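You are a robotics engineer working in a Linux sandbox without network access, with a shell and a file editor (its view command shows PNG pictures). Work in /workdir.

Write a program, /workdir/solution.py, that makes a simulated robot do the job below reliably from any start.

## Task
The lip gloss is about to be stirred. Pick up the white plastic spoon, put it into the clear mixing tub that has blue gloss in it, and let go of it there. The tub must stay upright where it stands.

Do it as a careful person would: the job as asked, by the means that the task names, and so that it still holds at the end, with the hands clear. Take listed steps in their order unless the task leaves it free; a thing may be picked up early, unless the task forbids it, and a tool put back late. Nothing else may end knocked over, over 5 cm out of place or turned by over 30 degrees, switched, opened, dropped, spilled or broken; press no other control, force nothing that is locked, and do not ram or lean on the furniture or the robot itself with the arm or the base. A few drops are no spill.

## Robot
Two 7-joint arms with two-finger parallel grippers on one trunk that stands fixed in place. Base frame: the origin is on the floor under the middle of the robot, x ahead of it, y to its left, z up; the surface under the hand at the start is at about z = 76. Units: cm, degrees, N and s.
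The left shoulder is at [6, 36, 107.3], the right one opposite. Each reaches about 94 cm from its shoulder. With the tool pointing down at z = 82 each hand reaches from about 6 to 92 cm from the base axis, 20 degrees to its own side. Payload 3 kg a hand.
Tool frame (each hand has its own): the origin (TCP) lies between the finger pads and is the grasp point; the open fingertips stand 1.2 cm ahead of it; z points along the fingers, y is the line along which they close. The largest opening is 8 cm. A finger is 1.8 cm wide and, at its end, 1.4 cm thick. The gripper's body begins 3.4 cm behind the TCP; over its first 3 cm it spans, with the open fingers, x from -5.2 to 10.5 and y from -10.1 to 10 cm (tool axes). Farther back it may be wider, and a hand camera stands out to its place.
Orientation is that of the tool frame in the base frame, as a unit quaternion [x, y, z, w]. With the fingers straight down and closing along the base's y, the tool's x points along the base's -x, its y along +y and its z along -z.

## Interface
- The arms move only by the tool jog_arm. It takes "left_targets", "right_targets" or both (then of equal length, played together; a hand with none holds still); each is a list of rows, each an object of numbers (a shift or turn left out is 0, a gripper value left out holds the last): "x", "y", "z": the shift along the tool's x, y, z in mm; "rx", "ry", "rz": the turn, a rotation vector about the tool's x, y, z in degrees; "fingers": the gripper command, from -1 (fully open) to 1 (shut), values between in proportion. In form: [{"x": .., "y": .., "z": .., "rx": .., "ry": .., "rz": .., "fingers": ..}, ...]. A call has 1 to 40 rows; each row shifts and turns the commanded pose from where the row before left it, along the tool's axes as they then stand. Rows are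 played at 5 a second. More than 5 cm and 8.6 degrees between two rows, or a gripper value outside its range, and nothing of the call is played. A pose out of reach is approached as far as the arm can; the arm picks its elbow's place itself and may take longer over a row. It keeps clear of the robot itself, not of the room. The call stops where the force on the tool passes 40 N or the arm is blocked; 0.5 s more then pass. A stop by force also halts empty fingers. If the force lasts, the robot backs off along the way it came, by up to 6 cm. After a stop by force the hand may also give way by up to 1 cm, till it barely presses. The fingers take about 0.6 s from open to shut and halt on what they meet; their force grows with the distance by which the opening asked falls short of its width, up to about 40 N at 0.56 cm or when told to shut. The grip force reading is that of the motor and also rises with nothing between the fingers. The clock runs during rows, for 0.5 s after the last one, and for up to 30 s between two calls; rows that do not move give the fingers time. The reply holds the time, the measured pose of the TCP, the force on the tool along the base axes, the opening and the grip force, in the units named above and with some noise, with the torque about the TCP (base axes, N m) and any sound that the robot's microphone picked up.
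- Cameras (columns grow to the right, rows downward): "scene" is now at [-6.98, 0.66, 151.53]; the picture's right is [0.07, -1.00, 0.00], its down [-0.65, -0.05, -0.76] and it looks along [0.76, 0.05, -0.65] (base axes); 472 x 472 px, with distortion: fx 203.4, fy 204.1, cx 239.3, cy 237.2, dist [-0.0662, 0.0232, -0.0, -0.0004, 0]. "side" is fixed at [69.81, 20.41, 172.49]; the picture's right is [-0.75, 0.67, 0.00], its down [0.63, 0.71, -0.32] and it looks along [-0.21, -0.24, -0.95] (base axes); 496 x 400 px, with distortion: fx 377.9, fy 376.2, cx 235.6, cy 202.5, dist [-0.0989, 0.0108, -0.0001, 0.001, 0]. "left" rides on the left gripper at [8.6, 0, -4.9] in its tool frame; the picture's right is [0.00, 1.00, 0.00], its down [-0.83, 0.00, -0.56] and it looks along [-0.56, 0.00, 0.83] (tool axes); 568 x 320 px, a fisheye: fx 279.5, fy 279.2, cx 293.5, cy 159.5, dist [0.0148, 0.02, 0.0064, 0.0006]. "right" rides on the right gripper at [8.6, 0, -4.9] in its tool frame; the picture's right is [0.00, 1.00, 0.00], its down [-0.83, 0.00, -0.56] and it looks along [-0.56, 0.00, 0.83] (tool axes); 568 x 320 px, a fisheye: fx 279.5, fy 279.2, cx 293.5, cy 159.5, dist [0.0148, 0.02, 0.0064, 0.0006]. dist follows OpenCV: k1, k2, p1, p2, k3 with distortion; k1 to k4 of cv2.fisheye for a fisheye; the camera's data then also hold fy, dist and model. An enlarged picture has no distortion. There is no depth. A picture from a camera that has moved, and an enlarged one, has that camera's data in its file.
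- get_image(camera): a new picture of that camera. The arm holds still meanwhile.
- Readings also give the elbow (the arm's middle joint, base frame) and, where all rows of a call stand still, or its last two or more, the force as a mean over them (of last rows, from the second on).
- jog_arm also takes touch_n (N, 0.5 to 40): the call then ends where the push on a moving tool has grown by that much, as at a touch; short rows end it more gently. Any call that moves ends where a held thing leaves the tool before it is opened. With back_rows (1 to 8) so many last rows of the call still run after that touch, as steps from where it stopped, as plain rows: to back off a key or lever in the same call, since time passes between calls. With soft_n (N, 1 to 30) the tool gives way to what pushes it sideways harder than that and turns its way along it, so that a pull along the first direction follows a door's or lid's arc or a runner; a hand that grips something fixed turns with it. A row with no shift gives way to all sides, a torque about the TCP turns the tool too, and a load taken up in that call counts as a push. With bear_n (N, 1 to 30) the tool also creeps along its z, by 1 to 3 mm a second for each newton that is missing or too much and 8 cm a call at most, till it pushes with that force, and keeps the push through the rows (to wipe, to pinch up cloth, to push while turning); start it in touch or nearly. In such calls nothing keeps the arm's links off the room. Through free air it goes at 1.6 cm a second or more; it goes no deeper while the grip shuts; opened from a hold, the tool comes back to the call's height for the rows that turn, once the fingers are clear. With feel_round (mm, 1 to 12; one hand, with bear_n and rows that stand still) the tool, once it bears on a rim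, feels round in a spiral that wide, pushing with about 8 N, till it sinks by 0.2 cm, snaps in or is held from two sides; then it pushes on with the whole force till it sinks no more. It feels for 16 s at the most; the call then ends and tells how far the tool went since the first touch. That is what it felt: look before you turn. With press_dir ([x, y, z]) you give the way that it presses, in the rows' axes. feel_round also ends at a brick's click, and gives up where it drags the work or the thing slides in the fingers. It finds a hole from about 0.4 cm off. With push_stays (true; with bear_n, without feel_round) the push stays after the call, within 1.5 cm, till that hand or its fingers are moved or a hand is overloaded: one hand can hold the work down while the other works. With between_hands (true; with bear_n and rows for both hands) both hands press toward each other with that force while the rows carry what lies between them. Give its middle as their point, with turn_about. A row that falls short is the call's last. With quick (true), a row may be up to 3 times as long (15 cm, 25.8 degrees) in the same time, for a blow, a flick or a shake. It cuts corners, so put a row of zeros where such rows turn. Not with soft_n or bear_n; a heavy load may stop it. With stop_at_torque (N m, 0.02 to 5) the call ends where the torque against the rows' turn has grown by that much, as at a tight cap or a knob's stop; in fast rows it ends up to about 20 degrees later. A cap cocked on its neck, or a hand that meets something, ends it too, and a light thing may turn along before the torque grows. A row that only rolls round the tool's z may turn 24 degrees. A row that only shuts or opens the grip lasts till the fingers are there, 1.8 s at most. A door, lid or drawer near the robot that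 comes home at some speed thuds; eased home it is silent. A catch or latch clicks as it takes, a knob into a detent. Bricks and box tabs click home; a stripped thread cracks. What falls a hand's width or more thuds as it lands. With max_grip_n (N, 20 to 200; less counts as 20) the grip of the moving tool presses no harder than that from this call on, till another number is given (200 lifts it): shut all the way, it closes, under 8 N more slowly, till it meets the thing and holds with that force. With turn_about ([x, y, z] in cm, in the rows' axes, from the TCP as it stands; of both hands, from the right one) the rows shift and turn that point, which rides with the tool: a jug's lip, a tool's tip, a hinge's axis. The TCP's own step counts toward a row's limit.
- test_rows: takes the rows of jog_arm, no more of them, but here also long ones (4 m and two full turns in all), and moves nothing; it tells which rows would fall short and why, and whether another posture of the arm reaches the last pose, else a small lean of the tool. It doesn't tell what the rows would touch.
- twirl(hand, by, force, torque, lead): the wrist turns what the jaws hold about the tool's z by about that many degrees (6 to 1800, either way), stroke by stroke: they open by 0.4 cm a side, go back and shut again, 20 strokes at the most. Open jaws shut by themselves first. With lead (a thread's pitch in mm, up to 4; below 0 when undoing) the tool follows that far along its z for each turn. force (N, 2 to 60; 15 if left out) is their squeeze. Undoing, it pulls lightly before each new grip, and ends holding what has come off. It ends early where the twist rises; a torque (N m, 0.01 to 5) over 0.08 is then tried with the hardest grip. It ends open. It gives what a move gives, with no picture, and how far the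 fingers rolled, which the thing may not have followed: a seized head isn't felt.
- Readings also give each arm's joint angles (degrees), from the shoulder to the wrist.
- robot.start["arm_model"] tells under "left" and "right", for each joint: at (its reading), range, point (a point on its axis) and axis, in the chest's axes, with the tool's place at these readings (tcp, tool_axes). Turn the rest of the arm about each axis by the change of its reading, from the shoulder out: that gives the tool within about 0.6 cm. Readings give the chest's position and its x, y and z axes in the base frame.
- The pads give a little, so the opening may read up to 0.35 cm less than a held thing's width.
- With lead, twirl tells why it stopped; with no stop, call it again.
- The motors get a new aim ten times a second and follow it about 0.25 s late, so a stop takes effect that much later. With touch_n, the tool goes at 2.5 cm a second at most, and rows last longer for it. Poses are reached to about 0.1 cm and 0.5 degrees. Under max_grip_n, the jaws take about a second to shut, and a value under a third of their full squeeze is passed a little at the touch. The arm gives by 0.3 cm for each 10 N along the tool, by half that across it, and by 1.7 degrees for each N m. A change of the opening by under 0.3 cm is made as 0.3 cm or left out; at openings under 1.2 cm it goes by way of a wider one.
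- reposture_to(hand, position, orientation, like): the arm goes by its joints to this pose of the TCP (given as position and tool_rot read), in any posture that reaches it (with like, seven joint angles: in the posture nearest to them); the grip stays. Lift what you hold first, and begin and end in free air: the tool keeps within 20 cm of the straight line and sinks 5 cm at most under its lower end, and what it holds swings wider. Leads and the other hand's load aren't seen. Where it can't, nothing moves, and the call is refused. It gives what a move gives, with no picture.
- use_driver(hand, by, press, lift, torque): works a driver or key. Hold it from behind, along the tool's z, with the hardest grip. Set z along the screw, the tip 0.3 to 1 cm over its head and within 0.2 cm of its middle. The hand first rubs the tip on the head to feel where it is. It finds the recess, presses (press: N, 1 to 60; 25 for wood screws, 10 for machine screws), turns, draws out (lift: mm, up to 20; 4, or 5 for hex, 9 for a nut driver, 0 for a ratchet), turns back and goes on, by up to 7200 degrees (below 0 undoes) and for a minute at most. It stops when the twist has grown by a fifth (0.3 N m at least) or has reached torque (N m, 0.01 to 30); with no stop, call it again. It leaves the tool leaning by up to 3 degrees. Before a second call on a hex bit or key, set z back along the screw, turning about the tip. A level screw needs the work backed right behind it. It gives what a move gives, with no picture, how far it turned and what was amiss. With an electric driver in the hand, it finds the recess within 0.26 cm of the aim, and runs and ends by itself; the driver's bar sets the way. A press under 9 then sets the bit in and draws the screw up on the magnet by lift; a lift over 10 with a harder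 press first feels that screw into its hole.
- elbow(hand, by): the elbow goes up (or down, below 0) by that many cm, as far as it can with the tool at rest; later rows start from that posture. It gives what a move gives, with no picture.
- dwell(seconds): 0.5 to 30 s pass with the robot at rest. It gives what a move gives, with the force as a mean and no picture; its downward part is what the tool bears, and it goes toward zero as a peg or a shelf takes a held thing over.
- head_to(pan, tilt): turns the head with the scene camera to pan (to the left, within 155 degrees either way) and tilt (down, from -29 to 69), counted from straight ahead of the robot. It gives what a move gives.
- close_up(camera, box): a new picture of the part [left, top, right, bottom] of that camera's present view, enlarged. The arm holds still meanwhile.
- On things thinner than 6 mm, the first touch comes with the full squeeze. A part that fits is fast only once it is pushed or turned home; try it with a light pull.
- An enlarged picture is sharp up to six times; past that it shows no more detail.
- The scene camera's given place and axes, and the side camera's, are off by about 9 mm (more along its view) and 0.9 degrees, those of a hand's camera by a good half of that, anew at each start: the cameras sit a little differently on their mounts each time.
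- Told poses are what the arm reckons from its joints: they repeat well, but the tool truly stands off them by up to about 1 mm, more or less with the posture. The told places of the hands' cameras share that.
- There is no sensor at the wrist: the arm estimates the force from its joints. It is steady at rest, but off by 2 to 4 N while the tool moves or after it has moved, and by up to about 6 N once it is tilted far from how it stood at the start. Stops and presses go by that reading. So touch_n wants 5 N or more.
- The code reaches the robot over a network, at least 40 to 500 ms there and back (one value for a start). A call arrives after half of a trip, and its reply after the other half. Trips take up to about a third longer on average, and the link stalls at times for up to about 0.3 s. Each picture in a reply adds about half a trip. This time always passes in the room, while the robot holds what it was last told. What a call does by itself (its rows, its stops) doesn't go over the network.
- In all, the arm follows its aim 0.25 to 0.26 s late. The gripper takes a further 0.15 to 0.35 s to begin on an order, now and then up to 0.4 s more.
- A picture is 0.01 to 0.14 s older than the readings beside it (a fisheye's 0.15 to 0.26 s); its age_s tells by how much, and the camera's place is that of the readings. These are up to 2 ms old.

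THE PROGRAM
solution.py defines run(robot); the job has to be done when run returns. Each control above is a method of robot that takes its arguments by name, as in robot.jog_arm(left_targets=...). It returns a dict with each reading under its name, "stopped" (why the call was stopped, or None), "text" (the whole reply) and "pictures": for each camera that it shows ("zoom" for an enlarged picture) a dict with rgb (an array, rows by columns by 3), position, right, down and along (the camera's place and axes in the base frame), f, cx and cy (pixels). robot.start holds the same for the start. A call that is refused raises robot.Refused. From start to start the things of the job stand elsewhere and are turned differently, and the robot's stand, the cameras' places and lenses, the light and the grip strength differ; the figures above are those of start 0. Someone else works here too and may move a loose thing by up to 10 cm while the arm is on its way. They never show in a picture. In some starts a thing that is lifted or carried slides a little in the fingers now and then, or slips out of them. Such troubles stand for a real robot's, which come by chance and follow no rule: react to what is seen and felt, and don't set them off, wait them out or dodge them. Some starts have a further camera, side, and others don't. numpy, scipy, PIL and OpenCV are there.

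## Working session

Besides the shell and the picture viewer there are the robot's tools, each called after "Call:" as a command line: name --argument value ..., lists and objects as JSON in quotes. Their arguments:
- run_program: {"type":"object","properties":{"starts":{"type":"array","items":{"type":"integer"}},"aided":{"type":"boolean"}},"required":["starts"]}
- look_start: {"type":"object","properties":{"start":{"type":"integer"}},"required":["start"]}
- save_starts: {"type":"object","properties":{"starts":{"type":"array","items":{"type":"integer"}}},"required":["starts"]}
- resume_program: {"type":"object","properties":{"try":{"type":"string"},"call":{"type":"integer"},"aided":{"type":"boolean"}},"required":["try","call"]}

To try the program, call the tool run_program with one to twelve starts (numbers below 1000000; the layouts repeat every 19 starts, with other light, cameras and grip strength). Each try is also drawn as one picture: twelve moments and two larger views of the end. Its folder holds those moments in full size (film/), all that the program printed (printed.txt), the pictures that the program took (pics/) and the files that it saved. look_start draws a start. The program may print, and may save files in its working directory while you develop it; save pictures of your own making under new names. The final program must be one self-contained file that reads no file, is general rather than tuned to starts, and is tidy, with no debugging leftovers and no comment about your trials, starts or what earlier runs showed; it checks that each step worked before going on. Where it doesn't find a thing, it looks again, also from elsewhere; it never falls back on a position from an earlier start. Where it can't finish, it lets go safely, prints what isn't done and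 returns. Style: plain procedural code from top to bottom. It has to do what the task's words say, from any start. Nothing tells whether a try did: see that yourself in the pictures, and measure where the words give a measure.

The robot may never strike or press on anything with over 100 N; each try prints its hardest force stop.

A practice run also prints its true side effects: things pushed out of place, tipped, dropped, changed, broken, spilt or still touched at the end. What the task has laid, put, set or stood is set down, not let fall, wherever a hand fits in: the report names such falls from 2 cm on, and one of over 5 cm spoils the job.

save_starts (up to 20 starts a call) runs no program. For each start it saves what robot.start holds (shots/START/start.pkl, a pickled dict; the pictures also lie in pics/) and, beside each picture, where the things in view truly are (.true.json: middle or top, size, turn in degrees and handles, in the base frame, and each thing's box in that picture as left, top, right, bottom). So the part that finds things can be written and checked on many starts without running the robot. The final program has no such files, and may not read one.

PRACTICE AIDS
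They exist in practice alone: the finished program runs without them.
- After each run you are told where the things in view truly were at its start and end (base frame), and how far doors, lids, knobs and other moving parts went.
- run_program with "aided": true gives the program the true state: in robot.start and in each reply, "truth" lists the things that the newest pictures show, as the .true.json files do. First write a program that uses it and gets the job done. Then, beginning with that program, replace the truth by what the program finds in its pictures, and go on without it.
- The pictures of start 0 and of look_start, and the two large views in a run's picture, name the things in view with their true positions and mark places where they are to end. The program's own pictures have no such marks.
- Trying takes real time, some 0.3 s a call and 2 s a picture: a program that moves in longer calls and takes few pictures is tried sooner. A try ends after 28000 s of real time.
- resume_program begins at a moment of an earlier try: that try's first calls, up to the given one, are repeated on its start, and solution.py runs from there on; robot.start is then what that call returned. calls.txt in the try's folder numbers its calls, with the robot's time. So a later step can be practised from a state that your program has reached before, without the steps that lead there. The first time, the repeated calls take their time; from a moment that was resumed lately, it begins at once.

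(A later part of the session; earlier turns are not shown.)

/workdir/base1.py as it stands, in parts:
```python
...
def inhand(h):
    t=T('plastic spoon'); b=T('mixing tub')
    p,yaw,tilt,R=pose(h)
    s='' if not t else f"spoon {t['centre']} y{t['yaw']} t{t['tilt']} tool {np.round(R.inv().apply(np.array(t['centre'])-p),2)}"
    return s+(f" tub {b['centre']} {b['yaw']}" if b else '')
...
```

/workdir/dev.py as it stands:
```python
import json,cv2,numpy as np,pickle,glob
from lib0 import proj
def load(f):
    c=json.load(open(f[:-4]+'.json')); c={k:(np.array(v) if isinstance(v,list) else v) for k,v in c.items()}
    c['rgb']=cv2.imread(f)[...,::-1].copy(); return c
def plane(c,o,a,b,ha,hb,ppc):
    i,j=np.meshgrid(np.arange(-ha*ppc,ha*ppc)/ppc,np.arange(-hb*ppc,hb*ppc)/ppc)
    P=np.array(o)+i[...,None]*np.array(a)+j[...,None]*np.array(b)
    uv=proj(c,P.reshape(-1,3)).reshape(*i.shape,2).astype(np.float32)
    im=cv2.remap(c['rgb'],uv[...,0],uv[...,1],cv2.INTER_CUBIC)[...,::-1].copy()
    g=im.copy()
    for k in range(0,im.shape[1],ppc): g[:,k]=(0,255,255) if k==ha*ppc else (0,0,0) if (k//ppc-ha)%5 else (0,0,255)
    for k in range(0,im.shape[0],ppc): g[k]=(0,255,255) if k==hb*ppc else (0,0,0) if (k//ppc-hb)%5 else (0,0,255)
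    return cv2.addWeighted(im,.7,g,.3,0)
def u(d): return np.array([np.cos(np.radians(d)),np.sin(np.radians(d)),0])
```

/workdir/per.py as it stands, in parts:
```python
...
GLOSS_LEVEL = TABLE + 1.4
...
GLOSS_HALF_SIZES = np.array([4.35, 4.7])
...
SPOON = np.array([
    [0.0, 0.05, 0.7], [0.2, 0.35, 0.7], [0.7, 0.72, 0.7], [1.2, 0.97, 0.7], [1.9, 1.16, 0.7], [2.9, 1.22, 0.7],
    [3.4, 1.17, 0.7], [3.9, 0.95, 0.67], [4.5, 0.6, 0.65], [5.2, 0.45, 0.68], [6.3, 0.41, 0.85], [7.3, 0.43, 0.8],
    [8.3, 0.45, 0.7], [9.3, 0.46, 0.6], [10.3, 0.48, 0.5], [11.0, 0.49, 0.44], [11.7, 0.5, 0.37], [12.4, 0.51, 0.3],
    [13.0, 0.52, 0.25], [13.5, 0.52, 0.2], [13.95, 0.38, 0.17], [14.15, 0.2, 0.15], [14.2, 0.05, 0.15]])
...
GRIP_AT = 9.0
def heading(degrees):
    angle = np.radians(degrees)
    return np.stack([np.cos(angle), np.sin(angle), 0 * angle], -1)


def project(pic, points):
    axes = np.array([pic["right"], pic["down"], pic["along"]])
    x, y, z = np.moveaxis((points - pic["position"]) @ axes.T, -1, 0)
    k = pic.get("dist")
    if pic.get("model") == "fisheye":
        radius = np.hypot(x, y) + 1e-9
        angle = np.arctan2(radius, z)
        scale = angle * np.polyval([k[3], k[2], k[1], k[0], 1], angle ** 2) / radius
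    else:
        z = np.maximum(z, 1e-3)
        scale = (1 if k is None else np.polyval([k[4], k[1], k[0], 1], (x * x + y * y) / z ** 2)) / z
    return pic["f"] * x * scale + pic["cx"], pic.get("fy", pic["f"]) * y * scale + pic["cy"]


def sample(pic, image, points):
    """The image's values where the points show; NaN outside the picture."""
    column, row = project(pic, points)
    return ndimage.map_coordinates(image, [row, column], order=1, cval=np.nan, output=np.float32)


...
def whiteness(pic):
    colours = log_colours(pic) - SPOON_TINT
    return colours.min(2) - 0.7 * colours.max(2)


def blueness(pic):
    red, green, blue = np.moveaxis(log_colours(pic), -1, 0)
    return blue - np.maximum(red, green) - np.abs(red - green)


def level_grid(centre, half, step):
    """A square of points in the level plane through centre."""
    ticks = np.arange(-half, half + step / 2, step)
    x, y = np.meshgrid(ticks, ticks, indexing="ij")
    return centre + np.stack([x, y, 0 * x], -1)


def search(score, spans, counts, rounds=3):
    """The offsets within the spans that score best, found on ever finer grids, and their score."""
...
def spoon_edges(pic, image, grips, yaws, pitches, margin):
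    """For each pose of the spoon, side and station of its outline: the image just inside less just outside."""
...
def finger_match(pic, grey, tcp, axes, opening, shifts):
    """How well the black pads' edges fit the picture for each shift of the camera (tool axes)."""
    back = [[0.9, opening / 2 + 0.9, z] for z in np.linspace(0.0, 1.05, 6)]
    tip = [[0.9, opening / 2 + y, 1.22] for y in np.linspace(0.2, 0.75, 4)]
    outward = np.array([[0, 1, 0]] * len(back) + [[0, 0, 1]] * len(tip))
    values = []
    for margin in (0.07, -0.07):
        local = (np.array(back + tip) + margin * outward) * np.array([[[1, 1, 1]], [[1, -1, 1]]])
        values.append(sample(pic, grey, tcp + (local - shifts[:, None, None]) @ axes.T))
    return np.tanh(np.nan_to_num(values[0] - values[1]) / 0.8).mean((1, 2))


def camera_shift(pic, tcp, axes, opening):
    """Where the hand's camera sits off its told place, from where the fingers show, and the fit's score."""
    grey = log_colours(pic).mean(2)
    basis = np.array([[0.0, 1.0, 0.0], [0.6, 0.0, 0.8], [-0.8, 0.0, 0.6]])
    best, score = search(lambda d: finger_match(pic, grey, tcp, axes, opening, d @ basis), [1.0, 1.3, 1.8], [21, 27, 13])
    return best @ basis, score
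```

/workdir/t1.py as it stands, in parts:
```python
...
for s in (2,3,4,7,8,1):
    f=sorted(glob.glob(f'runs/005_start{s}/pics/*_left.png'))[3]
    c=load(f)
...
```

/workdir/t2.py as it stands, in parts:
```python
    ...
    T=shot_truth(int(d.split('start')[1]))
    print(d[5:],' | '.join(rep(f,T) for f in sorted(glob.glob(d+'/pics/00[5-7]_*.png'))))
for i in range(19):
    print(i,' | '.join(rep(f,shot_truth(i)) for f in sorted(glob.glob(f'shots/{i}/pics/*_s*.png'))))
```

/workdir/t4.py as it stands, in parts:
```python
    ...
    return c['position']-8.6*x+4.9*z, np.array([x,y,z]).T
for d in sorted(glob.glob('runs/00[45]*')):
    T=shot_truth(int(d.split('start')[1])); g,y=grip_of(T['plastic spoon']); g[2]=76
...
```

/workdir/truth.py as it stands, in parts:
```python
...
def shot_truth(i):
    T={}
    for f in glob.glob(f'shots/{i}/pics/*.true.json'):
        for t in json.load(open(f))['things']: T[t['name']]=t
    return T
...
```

```bash
cd /workdir && sed -i 's/np.linspace(0.0, 1.05, 6)/np.linspace(-0.2, 0.85, 6)/; s/opening \/ 2 + y, 1.22\]/opening \/ 2 + y, 1.0]/' per.py && cat >> per.py <<'E'


def gloss_match(pic, blue, centres, yaws, margin, n=2.7):
    """How well the gloss's rounded square fits the picture at each place; hidden parts of its edge count for nothing."""
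    around = heading(np.arange(0.0, 360.0, 9.0))
    radius = (np.abs(around[:, :2] / GLOSS_HALF_SIZES) ** n).sum(1) ** (-1 / n)
    turned = heading(np.arange(0.0, 360.0, 9.0) + yaws[:, None])
    inside, outside = [sample(pic, blue, centres[:, None] + (radius + shift)[:, None] * turned) for shift in (-margin, margin)]
    return np.tanh(np.nan_to_num(inside - outside) / 0.3).mean(1)


def fit_gloss(pic, blue, centre, reach, margin, n=2.7):
    def score(offsets):
        return gloss_match(pic, blue, centre + offsets * [1, 1, 0], offsets[:, 2], margin, n)
    best, value = search(score, [reach, reach, 80], [13, 13, 9])
    return centre + best * [1, 1, 0], value


def find_gloss(pic, centre, half):
    """The middle of the likeliest patch of blue gloss in the square about centre, and its score."""
    blue, step = blueness(pic), 0.5
    grid = level_grid(np.array([*centre[:2], GLOSS_LEVEL]), half, step)
    top = np.clip(np.nan_to_num(sample(pic, blue, grid)), 0, 0.7)
    patch = ndimage.gaussian_filter(top, 2.5 / step) - ndimage.gaussian_filter(top, 6 / step)
    rough, _ = fit_gloss(pic, blue, grid.reshape(-1, 3)[patch.argmax()], 3.5, 0.9)
    return *fit_gloss(pic, blue, rough, 1.0, 0.4), patch.max()
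E
cat > t5.py <<'E'
from dev import load; from per import *; from truth import *; import time
def tool(c):
    z=0.8264*c['along']-0.5631*c['down']; x=-0.5631*c['along']-0.8264*c['down']; y=c['right']
    return c['position']-8.6*x+4.9*z, np.array([x,y,z]).T
def rep(c,T,nm):
    a,s,p=find_gloss(c,np.array([65,0,76.]),60)
    return f"{nm} {np.round((a-T['mixing tub']['centre'])[:2],1)} {s:.2f} p{p:.2f}"
for d in sorted(glob.glob('runs/00[45]*')):
    T=shot_truth(int(d.split('start')[1]))
    print(d[5:],' | '.join(rep(load(f),T,f[-9:-4]) for f in sorted(glob.glob(d+'/pics/00[5-7]_*.png'))))
    F=sorted(glob.glob(d+f'/pics/*_left.png')); c=load(F[3]); sh,sc=camera_shift(c,*tool(c),3.16)
    o=[]
    for f in F[-6:]:
        c=load(f); c['position']=c['position']+tool(c)[1]@sh
        o.append(rep(c,T,''))
    print('    ',' |'.join(o))
    c=load(F[-6]); c['position']=c['position']+tool(c)[1]@sh
    print('      n:',[round(float(fit_gloss(c,blueness(c),np.array([*T['mixing tub']['centre'][:2],77.4]),.7,.12,n)[1]),2) for n in (2,2.3,2.6,2.9,3.2)])
for i in range(19):
    print(i,' | '.join(rep(load(f),shot_truth(i),f[-9:-4]) for f in sorted(glob.glob(f'shots/{i}/pics/*_s*.png'))))
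E
time python3 t5.py
```

```text
004_start0 scene [-0.7  1.1] 0.44 p0.22 | _zoom [-0.4  1.1] 0.71 p0.22 | _zoom [ -7.9 -51.1] 0.61 p0.06
      [0.5 0.1] 0.72 p0.25 | [0.4 0.1] 0.61 p0.14 | [ 0.5 -0. ] 0.48 p0.10 | [0.5 0. ] 0.46 p0.08 | [ 0.9 -2.5] 0.30 p0.17 | [0.3 0.1] 0.90 p0.25
      n: [0.39, 0.39, 0.48, 0.51, 0.49]
004_start5 scene [1.1 0.8] 0.42 p0.21 | _zoom [1.4 0.9] 0.60 p0.21 | _zoom [1.5 0.6] 0.45 p0.20
      [ 0.6 -0. ] 0.83 p0.28 | [ 0.4 -0.1] 0.63 p0.18 | [ 0.5 -0.2] 0.54 p0.13 | [ 0.5 -0.3] 0.50 p0.11 | [3.5 1. ] 0.34 p0.19 | [ 0.4 -0.2] 0.92 p0.28
      n: [0.46, 0.47, 0.53, 0.54, 0.51]
004_start6 scene [1.5 1.6] 0.52 p0.22 | _zoom [1.9 1.9] 0.66 p0.21 | _zoom [ -3.2 -52.5] 0.56 p0.03
      [ 0.2 -0. ] 0.96 p0.30 | [ 0.  -0.2] 0.71 p0.18 | [ 0.3 -0.3] 0.59 p0.12 | [1.2 0. ] 0.48 p0.10 | [ 2.1 -2.5] 0.36 p0.18 | [ 0.1 -0.2] 0.98 p0.31
      n: [0.58, 0.59, 0.61, 0.68, 0.67]
005_start1 scene [-0.1  0. ] 0.54 p0.23 | _zoom [ 0.2 -0.1] 0.74 p0.23 | _zoom [ -3.6 -15.1] 0.43 p0.03
      [0.2 0.1] 0.89 p0.26 | [0.1 0.1] 0.59 p0.16 | [ 0.3 -0.1] 0.53 p0.11 | [0.4 0.2] 0.49 p0.09 | [ 2.  -2.7] 0.34 p0.17 | [-0.  0.] 0.92 p0.27
      n: [0.42, 0.48, 0.51, 0.53, 0.52]
005_start2 scene [-0.6 -1.9] 0.55 p0.27 | _zoom [-0.4 -2.1] 0.78 p0.27 | _zoom [ -3.6 -16.8] 0.55 p0.09
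      [ 0.2 -0.2] 0.70 p0.20 | [ 5.  -0.5] 0.32 p0.13 | [ 6.5 -1.2] 0.30 p0.10 | [ 1.1 -0.2] 0.34 p0.09 | [3.2 0.8] 0.34 p0.14 | [ 0.1 -0.2] 0.87 p0.24
      n: [0.39, 0.39, 0.45, 0.46, 0.46]
005_start3 scene [-1.4  1.3] 0.56 p0.23 | _zoom [-1.2  1.2] 0.76 p0.23 | _zoom [-1.4  0.7] 0.27 p0.06
      [ 0.1 -0.2] 0.75 p0.16 | [ 5.7 -1.4] 0.31 p0.09 | [5.3 0.6] 0.32 p0.07 | [ 3.8 -1.2] 0.28 p0.07 | [3.9 1.1] 0.29 p0.14 | [-0.6  0.1] 0.84 p0.22
      n: [0.41, 0.4, 0.49, 0.51, 0.5]
005_start4 scene [ 2.5 -0.4] 0.52 p0.25 | _zoom [ 3.  -0.7] 0.65 p0.24 | _zoom [ -0.6 -15.7] 0.54 p0.05
      [ 0.5 -0.1] 0.80 p0.26 | [ 0.2 -0.1] 0.63 p0.16 | [ 0.3 -0.2] 0.52 p0.11 | [ 0.4 -0.2] 0.48 p0.10 | [ 1.7 -3.2] 0.34 p0.17 | [0.1 0. ] 0.91 p0.27
      n: [0.42, 0.41, 0.47, 0.51, 0.48]
005_start7 scene [-4.3  0. ] 0.57 p0.23 | _zoom [-4.1 -0.2] 0.82 p0.23 | _zoom [-4.  -0.5] 0.45 p0.16
      [ 0.2 -0. ] 0.87 p0.17 | [ 4.6 -1.1] 0.40 p0.14 | [4.2 0.4] 0.36 p0.10 | [5.3 0.5] 0.33 p0.08 | [5.4 0. ] 0.34 p0.13 | [0.1 0. ] 0.89 p0.23
      n: [0.37, 0.47, 0.58, 0.66, 0.67]
005_start8 scene [2.3 2.1] 0.52 p0.24 | _zoom [2.8 1.9] 0.67 p0.23 | _zoom [ -1.9 -51.8] 0.54 p0.04
      [-0.  -0.1] 0.64 p0.18 | [ 5.1 -2. ] 0.26 p0.10 | [ 4.9 -0.2] 0.24 p0.08 | [ 6.2 -0.1] 0.24 p0.07 | [3.4 0.8] 0.31 p0.12 | [-0. -0.] 0.84 p0.20
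      n: [0.31, 0.35, 0.4, 0.45, 0.45]
0 scene [-0.2  1.3] 0.42 p0.22 | _side [-1.2  0.5] 0.82 p0.28
1 scene [0.1 0.2] 0.51 p0.22 | _side [ 0.2 -0.9] 0.74 p0.27
2 scene [-0.2 -1.8] 0.54 p0.28 | _side [-0.1 -0.8] 0.84 p0.32
3 scene [-1.7  1.4] 0.54 p0.24 | _side [0.6 0.2] 0.74 p0.27
4 scene [ 2.7 -0.6] 0.51 p0.25 | _side [-1.   0.3] 0.75 p0.29
5 scene [1.2 0.9] 0.42 p0.21 | _side [-0.4 -0.4] 0.73 p0.28
6 scene [1.  1.9] 0.50 p0.21 | _side [ 1.3 -0.2] 0.83 p0.29
7 scene [-4. -0.] 0.53 p0.23 | _side [-1.3 -1.2] 0.86 p0.30
8 scene [1.5 2.7] 0.51 p0.23 | _side [-0.9 -0.6] 0.81 p0.28
9 scene [-2.4 -0.5] 0.49 p0.24 | _side [0.8 0. ] 0.71 p0.26
10 scene [0.5 0.1] 0.42 p0.22 | _side [-0.1 -0.2] 0.82 p0.26
11 scene [-0.9 -0.7] 0.66 p0.23 | _side [0.  0.4] 0.79 p0.28
12 scene [-3.4  0.1] 0.48 p0.23 | _side [-0.3  0.3] 0.74 p0.28
13 scene [-1.1  1.5] 0.46 p0.19 | _side [-0.1 -0.4] 0.69 p0.26
14 scene [-0.6  2. ] 0.43 p0.23 | _side [-0.4  0.6] 0.83 p0.30
15 scene [-0.1  0.1] 0.60 p0.25 | _side [-1.2 -0.4] 0.84 p0.31
16 scene [0.5 0.3] 0.43 p0.25 | _side [-0.   0.6] 0.73 p0.28
17 scene [-2.2 -0.4] 0.73 p0.25 | _side [-0.3 -0.7] 0.96 p0.31
18 scene [2.2 0.9] 0.59 p0.25 | _side [-0.3 -0.4] 0.90 p0.31
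real	0m7.200s
user	0m6.511s
sys	0m0.534s
```

```bash
cd /workdir && cat >> per.py <<'E'


def held_spoon(pic, tcp, axes, feat=None):
    """The held spoon's slide toward its handle's end (cm), its droop (degrees) and the fit's score."""
    yaw, tilt = np.degrees([np.arctan2(-axes[0, 1], axes[1, 1]), np.arctan2(axes[2, 0], -axes[2, 2])])
    white = whiteness(pic) if feat is None else feat

    def score(offsets):
        end, droop, across = offsets.T + np.array([[0], [15], [0]])
        turn = np.radians(droop)
        drop = 1.25 - (SPOON[-1, 0] - GRIP_AT - 0.6) * np.sin(turn)
        x = 8.6 + (SPOON[-1, 0] - GRIP_AT + end - 8.6) * (drop + 4.9) / (1.25 + 4.9)
        length = SPOON[-1, 0] - GRIP_AT
        local = np.stack([x - length * np.cos(turn), across, drop + length * np.sin(turn)], 1)
        edges = np.tanh(spoon_edges(pic, white, tcp + local @ axes.T, yaw + 0 * droop, tilt + droop, 0.06) / 0.3).mean(1)
        score.local = local
        return (2 * edges[:, 15:20].mean(1) + edges[:, 20:].mean(1)) / 3

    best, value = search(score, [2.5, 25, 0.2], [51, 21, 9])
    score(best[None])
    return score.local[0], best[1] + 15, value
E
cat > t6.py <<'E'
from dev import load; from per import *; from truth import *; import time
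def tool(c):
    z=0.8264*c['along']-0.5631*c['down']; x=-0.5631*c['along']-0.8264*c['down']; y=c['right']
    return c['position']-8.6*x+4.9*z, np.array([x,y,z]).T
for s in (2,3,7,8):
    d=f'runs/005_start{s}'
    F=sorted(glob.glob(d+f'/pics/*_left.png')); c=load(F[3]); sh,sc=camera_shift(c,*tool(c),3.16)
    L=[l for l in open(d+'/printed.txt') if ' tool [' in l]
    k=[i for i,l in enumerate(L) if 'grip 0' in l][0]
    print(d)
    for f,l in zip(F[5:13],L[k:]):
        c=load(f); tcp,ax=tool(c); c['position']=c['position']+ax@sh
        t0=time.time(); a,b,v=held_spoon(c,tcp,ax)
        tl=np.degrees(np.arctan2(ax[2,0],-ax[2,2]))
        m=re.search(r't(-?\d+) tool (\[.*?\])',l)
        print(f'   z{tcp[2]:.1f} tilt {tl:.0f} grip {np.round(a,2)} centre {np.round(a+[-1.9*np.cos(np.radians(b)),0,1.9*np.sin(np.radians(b))-.2],2)} droop {b:.1f} s{v:.2f} | true t{m[1]} {m[2]}  {time.time()-t0:.1f}s')
E
python3 t6.py
```

```text
runs/005_start2
   z77.4 tilt -0 grip [-0.17  0.02  1.28] centre [-2.06  0.02  1.19] droop 3.1 s0.92 | true t4 [-2.29  0.    1.18]  0.1s
   z81.1 tilt 0 grip [-0.23  0.02  1.27] centre [-2.13  0.02  1.13] droop 1.9 s0.88 | true t4 [-2.31 -0.    1.19]  0.1s
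   z89.9 tilt 0 grip [0.01 0.01 1.3 ] centre [-1.89  0.01  1.27] droop 5.0 s0.88 | true t1 [-2.11  0.01  1.44]  0.1s
   z92.1 tilt -0 grip [0.18 0.04 1.29] centre [-1.72  0.04  1.21] droop 3.8 s0.44 | true t1 [-1.86 -0.06  1.46]  0.1s
   z93.8 tilt 39 grip [0.49 0.   1.32] centre [-1.4   0.    1.32] droop 6.3 s0.82 | true t40 [-1.62  0.05  1.47]  0.1s
   z92.8 tilt 39 grip [0.33 0.02 1.27] centre [-1.57  0.02  1.13] droop 1.9 s0.75 | true t40 [-1.6   0.04  1.46]  0.1s
   z86.7 tilt 39 grip [0.54 0.01 1.32] centre [-1.35  0.01  1.32] droop 6.2 s0.80 | true t40 [-1.67  0.04  1.42]  0.1s
   z83.7 tilt 39 grip [0.51 0.01 1.31] centre [-1.38  0.01  1.3 ] droop 5.6 s0.84 | true t40 [-1.63  0.02  1.45]  0.1s
runs/005_start3
   z77.3 tilt -0 grip [-0.2   0.    1.29] centre [-2.1   0.    1.21] droop 3.8 s0.89 | true t4 [-2.43 -0.03  1.12]  0.1s
   z81.2 tilt 0 grip [-0.3  -0.01  1.32] centre [-2.18 -0.01  1.35] droop 6.9 s0.73 | true t6 [-2.32  0.03  1.79]  0.1s
   z89.9 tilt 0 grip [-0.97 -0.02  1.21] centre [-2.86 -0.02  0.89] droop -3.8 s0.61 | true t6 [-2.35  0.04  1.81]  0.1s
   z91.8 tilt 0 grip [-1.17  0.02  1.18] centre [-3.05  0.02  0.75] droop -6.9 s0.39 | true t6 [-2.41 -0.03  1.76]  0.1s
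   z93.7 tilt 39 grip [-0.15  0.    1.34] centre [-2.03  0.    1.43] droop 8.8 s0.99 | true t44 [-2.39  0.    1.77]  0.1s
   z92.7 tilt 39 grip [-0.31  0.    1.32] centre [-2.2   0.    1.32] droop 6.3 s0.69 | true t45 [-2.41 -0.06  1.79]  0.1s
   z86.6 tilt 39 grip [-0.56  0.01  1.28] centre [-2.46  0.01  1.16] droop 2.5 s0.70 | true t45 [-2.35 -0.04  1.82]  0.1s
   z83.7 tilt 39 grip [-0.38  0.    1.25] centre [-2.28  0.    1.05] droop 0.0 s0.77 | true t38 [-2.49 -0.04  1.48]  0.1s
runs/005_start7
   z77.4 tilt 0 grip [-0.34  0.01  1.26] centre [-2.24  0.01  1.08] droop 0.6 s0.88 | true t4 [-2.42  0.02  1.21]  0.1s
   z81.2 tilt 0 grip [-0.41  0.01  1.24] centre [-2.31  0.01  1.  ] droop -1.2 s0.77 | true t4 [-2.43  0.02  1.17]  0.1s
   z89.9 tilt 0 grip [-0.52  0.02  1.22] centre [-2.42  0.02  0.91] droop -3.1 s0.61 | true t4 [-2.44  0.03  1.17]  0.1s
   z92.0 tilt 0 grip [-0.55  0.02  1.21] centre [-2.44  0.02  0.89] droop -3.8 s0.52 | true t4 [-2.37  0.01  1.18]  0.1s
   z93.8 tilt 39 grip [-0.12  0.    1.28] centre [-2.01  0.    1.19] droop 3.1 s0.99 | true t35 [-2.4  -0.03  1.19]  0.1s
   z92.7 tilt 39 grip [-0.29  0.02  1.26] centre [-2.19  0.02  1.08] droop 0.6 s0.79 | true t35 [-2.37 -0.03  1.14]  0.1s
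   z86.7 tilt 39 grip [-0.41  0.01  1.24] centre [-2.31  0.01  1.  ] droop -1.2 s0.72 | true t34 [-2.4   0.03  1.2 ]  0.1s
   z83.8 tilt 39 grip [-0.44  0.02  1.24] centre [-2.33  0.02  1.  ] droop -1.2 s0.78 | true t35 [-2.43 -0.01  1.16]  0.1s
runs/005_start8
   z77.4 tilt -0 grip [-0.17 -0.01  1.28] centre [-2.07 -0.01  1.16] droop 2.5 s0.93 | true t5 [-2.35 -0.02  1.15]  0.1s
   z81.2 tilt 0 grip [-0.21 -0.02  1.27] centre [-2.11 -0.02  1.13] droop 1.9 s0.85 | true t5 [-2.39  0.05  1.16]  0.1s
   z89.9 tilt 0 grip [-0.33 -0.01  1.25] centre [-2.22 -0.01  1.05] droop 0.0 s0.75 | true t5 [-2.32  0.04  1.13]  0.1s
   z92.0 tilt 0 grip [-0.24 -0.01  1.26] centre [-2.14 -0.01  1.1 ] droop 1.2 s0.55 | true t5 [-2.36  0.01  1.2 ]  0.1s
   z93.8 tilt 39 grip [-0.17 -0.02  1.28] centre [-2.07 -0.02  1.16] droop 2.5 s0.81 | true t36 [-2.3   0.06  1.16]  0.1s
   z92.7 tilt 39 grip [ 0.02 -0.01  1.28] centre [-1.88 -0.01  1.16] droop 2.5 s0.64 | true t36 [-2.1   0.04  1.17]  0.1s
   z86.7 tilt 39 grip [-0.18  0.    1.23] centre [-2.08  0.    0.97] droop -1.9 s0.71 | true t36 [-2.16  0.01  1.15]  0.1s
   z83.8 tilt 39 grip [ 0.04 -0.01  1.28] centre [-1.85 -0.01  1.16] droop 2.5 s0.77 | true t35 [-2.09  0.06  1.25]  0.1s
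```

```bash
cd /workdir && for d in runs/004_start0 runs/004_start5 runs/004_start6 runs/005_start4; do echo $d; grep -v "^    \[" $d/printed.txt | awk '/grip 0/{c=6} c&&c--' | sed -E 's/ q\[[^]]*\]//; s/ err [0-9.]+ [0-9.]+//; s/; the commanded pose[^F]*//; s/ F\[[^]]*\]//; s/ tub .*//' | cut -c1-190; done
```

```text
runs/004_start0
20.5 grip 0 o0.78 g39.9 None spoon [50.7, -24.6, 76.3] y46.0 t4 tool [-2.41  0.    1.16]
22.1 left [ 49.  -26.3  81.2] y46 t-0 stop=None o0.78 g40.0 | spoon [50.7, -24.6, 80.0] y46.0 t4 tool [-2.4  -0.02  1.18]
23.4 left [ 49.1 -26.3  90. ] y46 t0 stop=None o0.78 g40.3 | spoon [50.7, -24.6, 88.8] y46.0 t4 tool [-2.34  0.01  1.23]
26.7 left [51.4 -5.3 90.9] y-53 t0 stop=stopped in row 13 (left hand): the held thing left the toolF[1.4, 0.2, 2.0] o0.0 g30.5 | spoon [51.3, -8.1, 76.2] y-43.0 t9 tool [-2.21 -1.74 14.71]
31.4 left [75.  20.3 93.7] y-193 t39 stop=None o0.0 g31.5 | spoon [51.3, -8.1, 76.2] y-43.0 t9 tool [-24.    32.97   3.09]
33.0 left [79.8 19.1 92.8] y-193 t39 stop=None o0.0 g31.3 | spoon [51.3, -8.1, 76.2] y-43.0 t9 tool [-27.56  32.75  -0.83]
runs/004_start5
17.8 grip 0 o0.78 g40.4 None spoon [58.5, -32.3, 76.3] y-75.0 t5 tool [-2.39  0.03  1.12]
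19.2 right [ 57.8 -30.   81.2] y-76 t-0 stop=None o0.78 g40.5 | spoon [58.4, -32.3, 80.1] y-76.0 t5 tool [-2.41  0.03  1.11]
21.9 right [60.  -2.  81.1] y-0 t0 stop=None o0.78 g40.9 | spoon [62.2, -2.0, 79.9] y0.0 t4 tool [-2.18  0.04  1.19]
23.3 right [60.  -1.9 77.6] y0 t0 stop=None o0.78 g41.5 | spoon [62.2, -1.9, 76.4] y1.0 t4 tool [-2.19  0.    1.2 ]
24.9 grip 3 o2.96 g0.0 None spoon [62.2, -1.9, 76.2] y1.0 t9 tool [-2.18 -0.01  1.38]
26.4 right [60.  -2.  96.2] y-0 t-0 stop=None o2.96 g0.0 | spoon [62.2, -1.9, 76.2] y1.0 t9 tool [-2.16  0.08 20.03]
42.8 grip 0 o0.74 g40.6 None spoon [62.2, -2.0, 76.3] y1.0 t9 tool [-2.38 -0.07  1.1 ]
44.2 left [59.8 -1.9 81.2] y1 t-0 stop=None o0.74 g41.2 | spoon [62.2, -1.9, 80.1] y2.0 t9 tool [-2.37 -0.01  1.15]
45.5 left [59.8 -2.1 90. ] y1 t0 stop=None o0.74 g40.3 | spoon [62.2, -2.1, 88.9] y1.0 t8 tool [-2.38 -0.04  1.1 ]
49.6 left [63.5 11.4 91.4] y-139 t0 stop=stopped in row 18 (left hand): the held thing left the toolF[1.4, -3.1, 0.1] o0.0 g30.0 | spoon [63.9, 12.1, 76.2] y-129.0 t9 tool [ 0.76 -0.31 15.17
52.2 left [85.  10.3 93.7] y-198 t39 stop=None o0.0 g30.2 | spoon [63.9, 12.1, 76.2] y-129.0 t9 tool [-27.09   4.83   0.56]
53.6 left [89.8  8.8 92.8] y-198 t39 stop=None o0.0 g29.8 | spoon [63.9, 12.1, 76.2] y-129.0 t9 tool [-30.38   4.79  -3.17]
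runs/004_start6
26.5 grip 0 o0.82 g21.9 None spoon [57.9, 21.6, 76.3] y97.0 t4 tool [-2.39  0.02  1.08]
28.9 left [58.2 19.3 81.2] y98 t-0 stop=None o0.82 g22.1 | spoon [57.8, 21.6, 80.1] y98.0 t5 tool [-2.32  0.05  1.15]
31.1 left [58.3 19.3 90. ] y98 t-0 stop=stopped in row 3 (left hand): the held thing left the toolF[0.5, -1.2, -0.7] o0.0 g17.2 | spoon [58.3, 18.8, 76.2] y98.0 t9 tool [ 0.55  0.06 13.79]
41.0 left [59.2 28.2 92.2] y-188 t0 stop=None o0.0 g17.0 | spoon [58.3, 18.8, 76.2] y98.0 t9 tool [ 0.5   9.41 16.04]
44.3 left [79.9 25.1 93.8] y-188 t39 stop=None o0.0 g17.4 | spoon [58.3, 18.8, 76.2] y98.0 t9 tool [-26.97   9.41   0.76]
47.2 left [85.  24.5 92.9] y-188 t39 stop=None o0.0 g17.5 | spoon [58.3, 18.8, 76.2] y98.0 t9 tool [-30.37   9.48  -2.99]
runs/005_start4
23.5 grip 0 o0.79 g35.7 None spoon [36.1, 6.0, 76.3] y-126.0 t5 tool [-2.42 -0.    1.12]
25.5 left [37.6  8.  81.2] y-126 t0 stop=None o0.79 g35.2 | spoon [36.1, 6.1, 80.1] y-126.0 t5 tool [-2.37 -0.05  1.14]
27.3 left [37.5  8.  89.9] y-126 t-0 stop=None o0.79 g35.8 | spoon [36.1, 6.1, 88.8] y-126.0 t5 tool [-2.4   0.01  1.13]
30.2 left [49.7 25.3 91.9] y-194 t-0 stop=stopped in row 9 (left hand): the held thing left the toolF[0.4, 0.7, -0.1] o0.0 g24.8 | spoon [48.7, 18.6, 77.1] y-164.0 t139 tool [ 0.66  6.61 14.
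33.1 left [70.  20.2 93.8] y-194 t39 stop=None o0.0 g25.1 | spoon [49.0, 18.0, 76.6] y-158.0 t176 tool [-26.29   7.17   0.9 ]
35.3 left [74.9 19.1 92.8] y-194 t39 stop=None o0.0 g24.8 | spoon [49.0, 18.0, 76.6] y-158.0 t176 tool [-29.52   7.24  -3.01]
```

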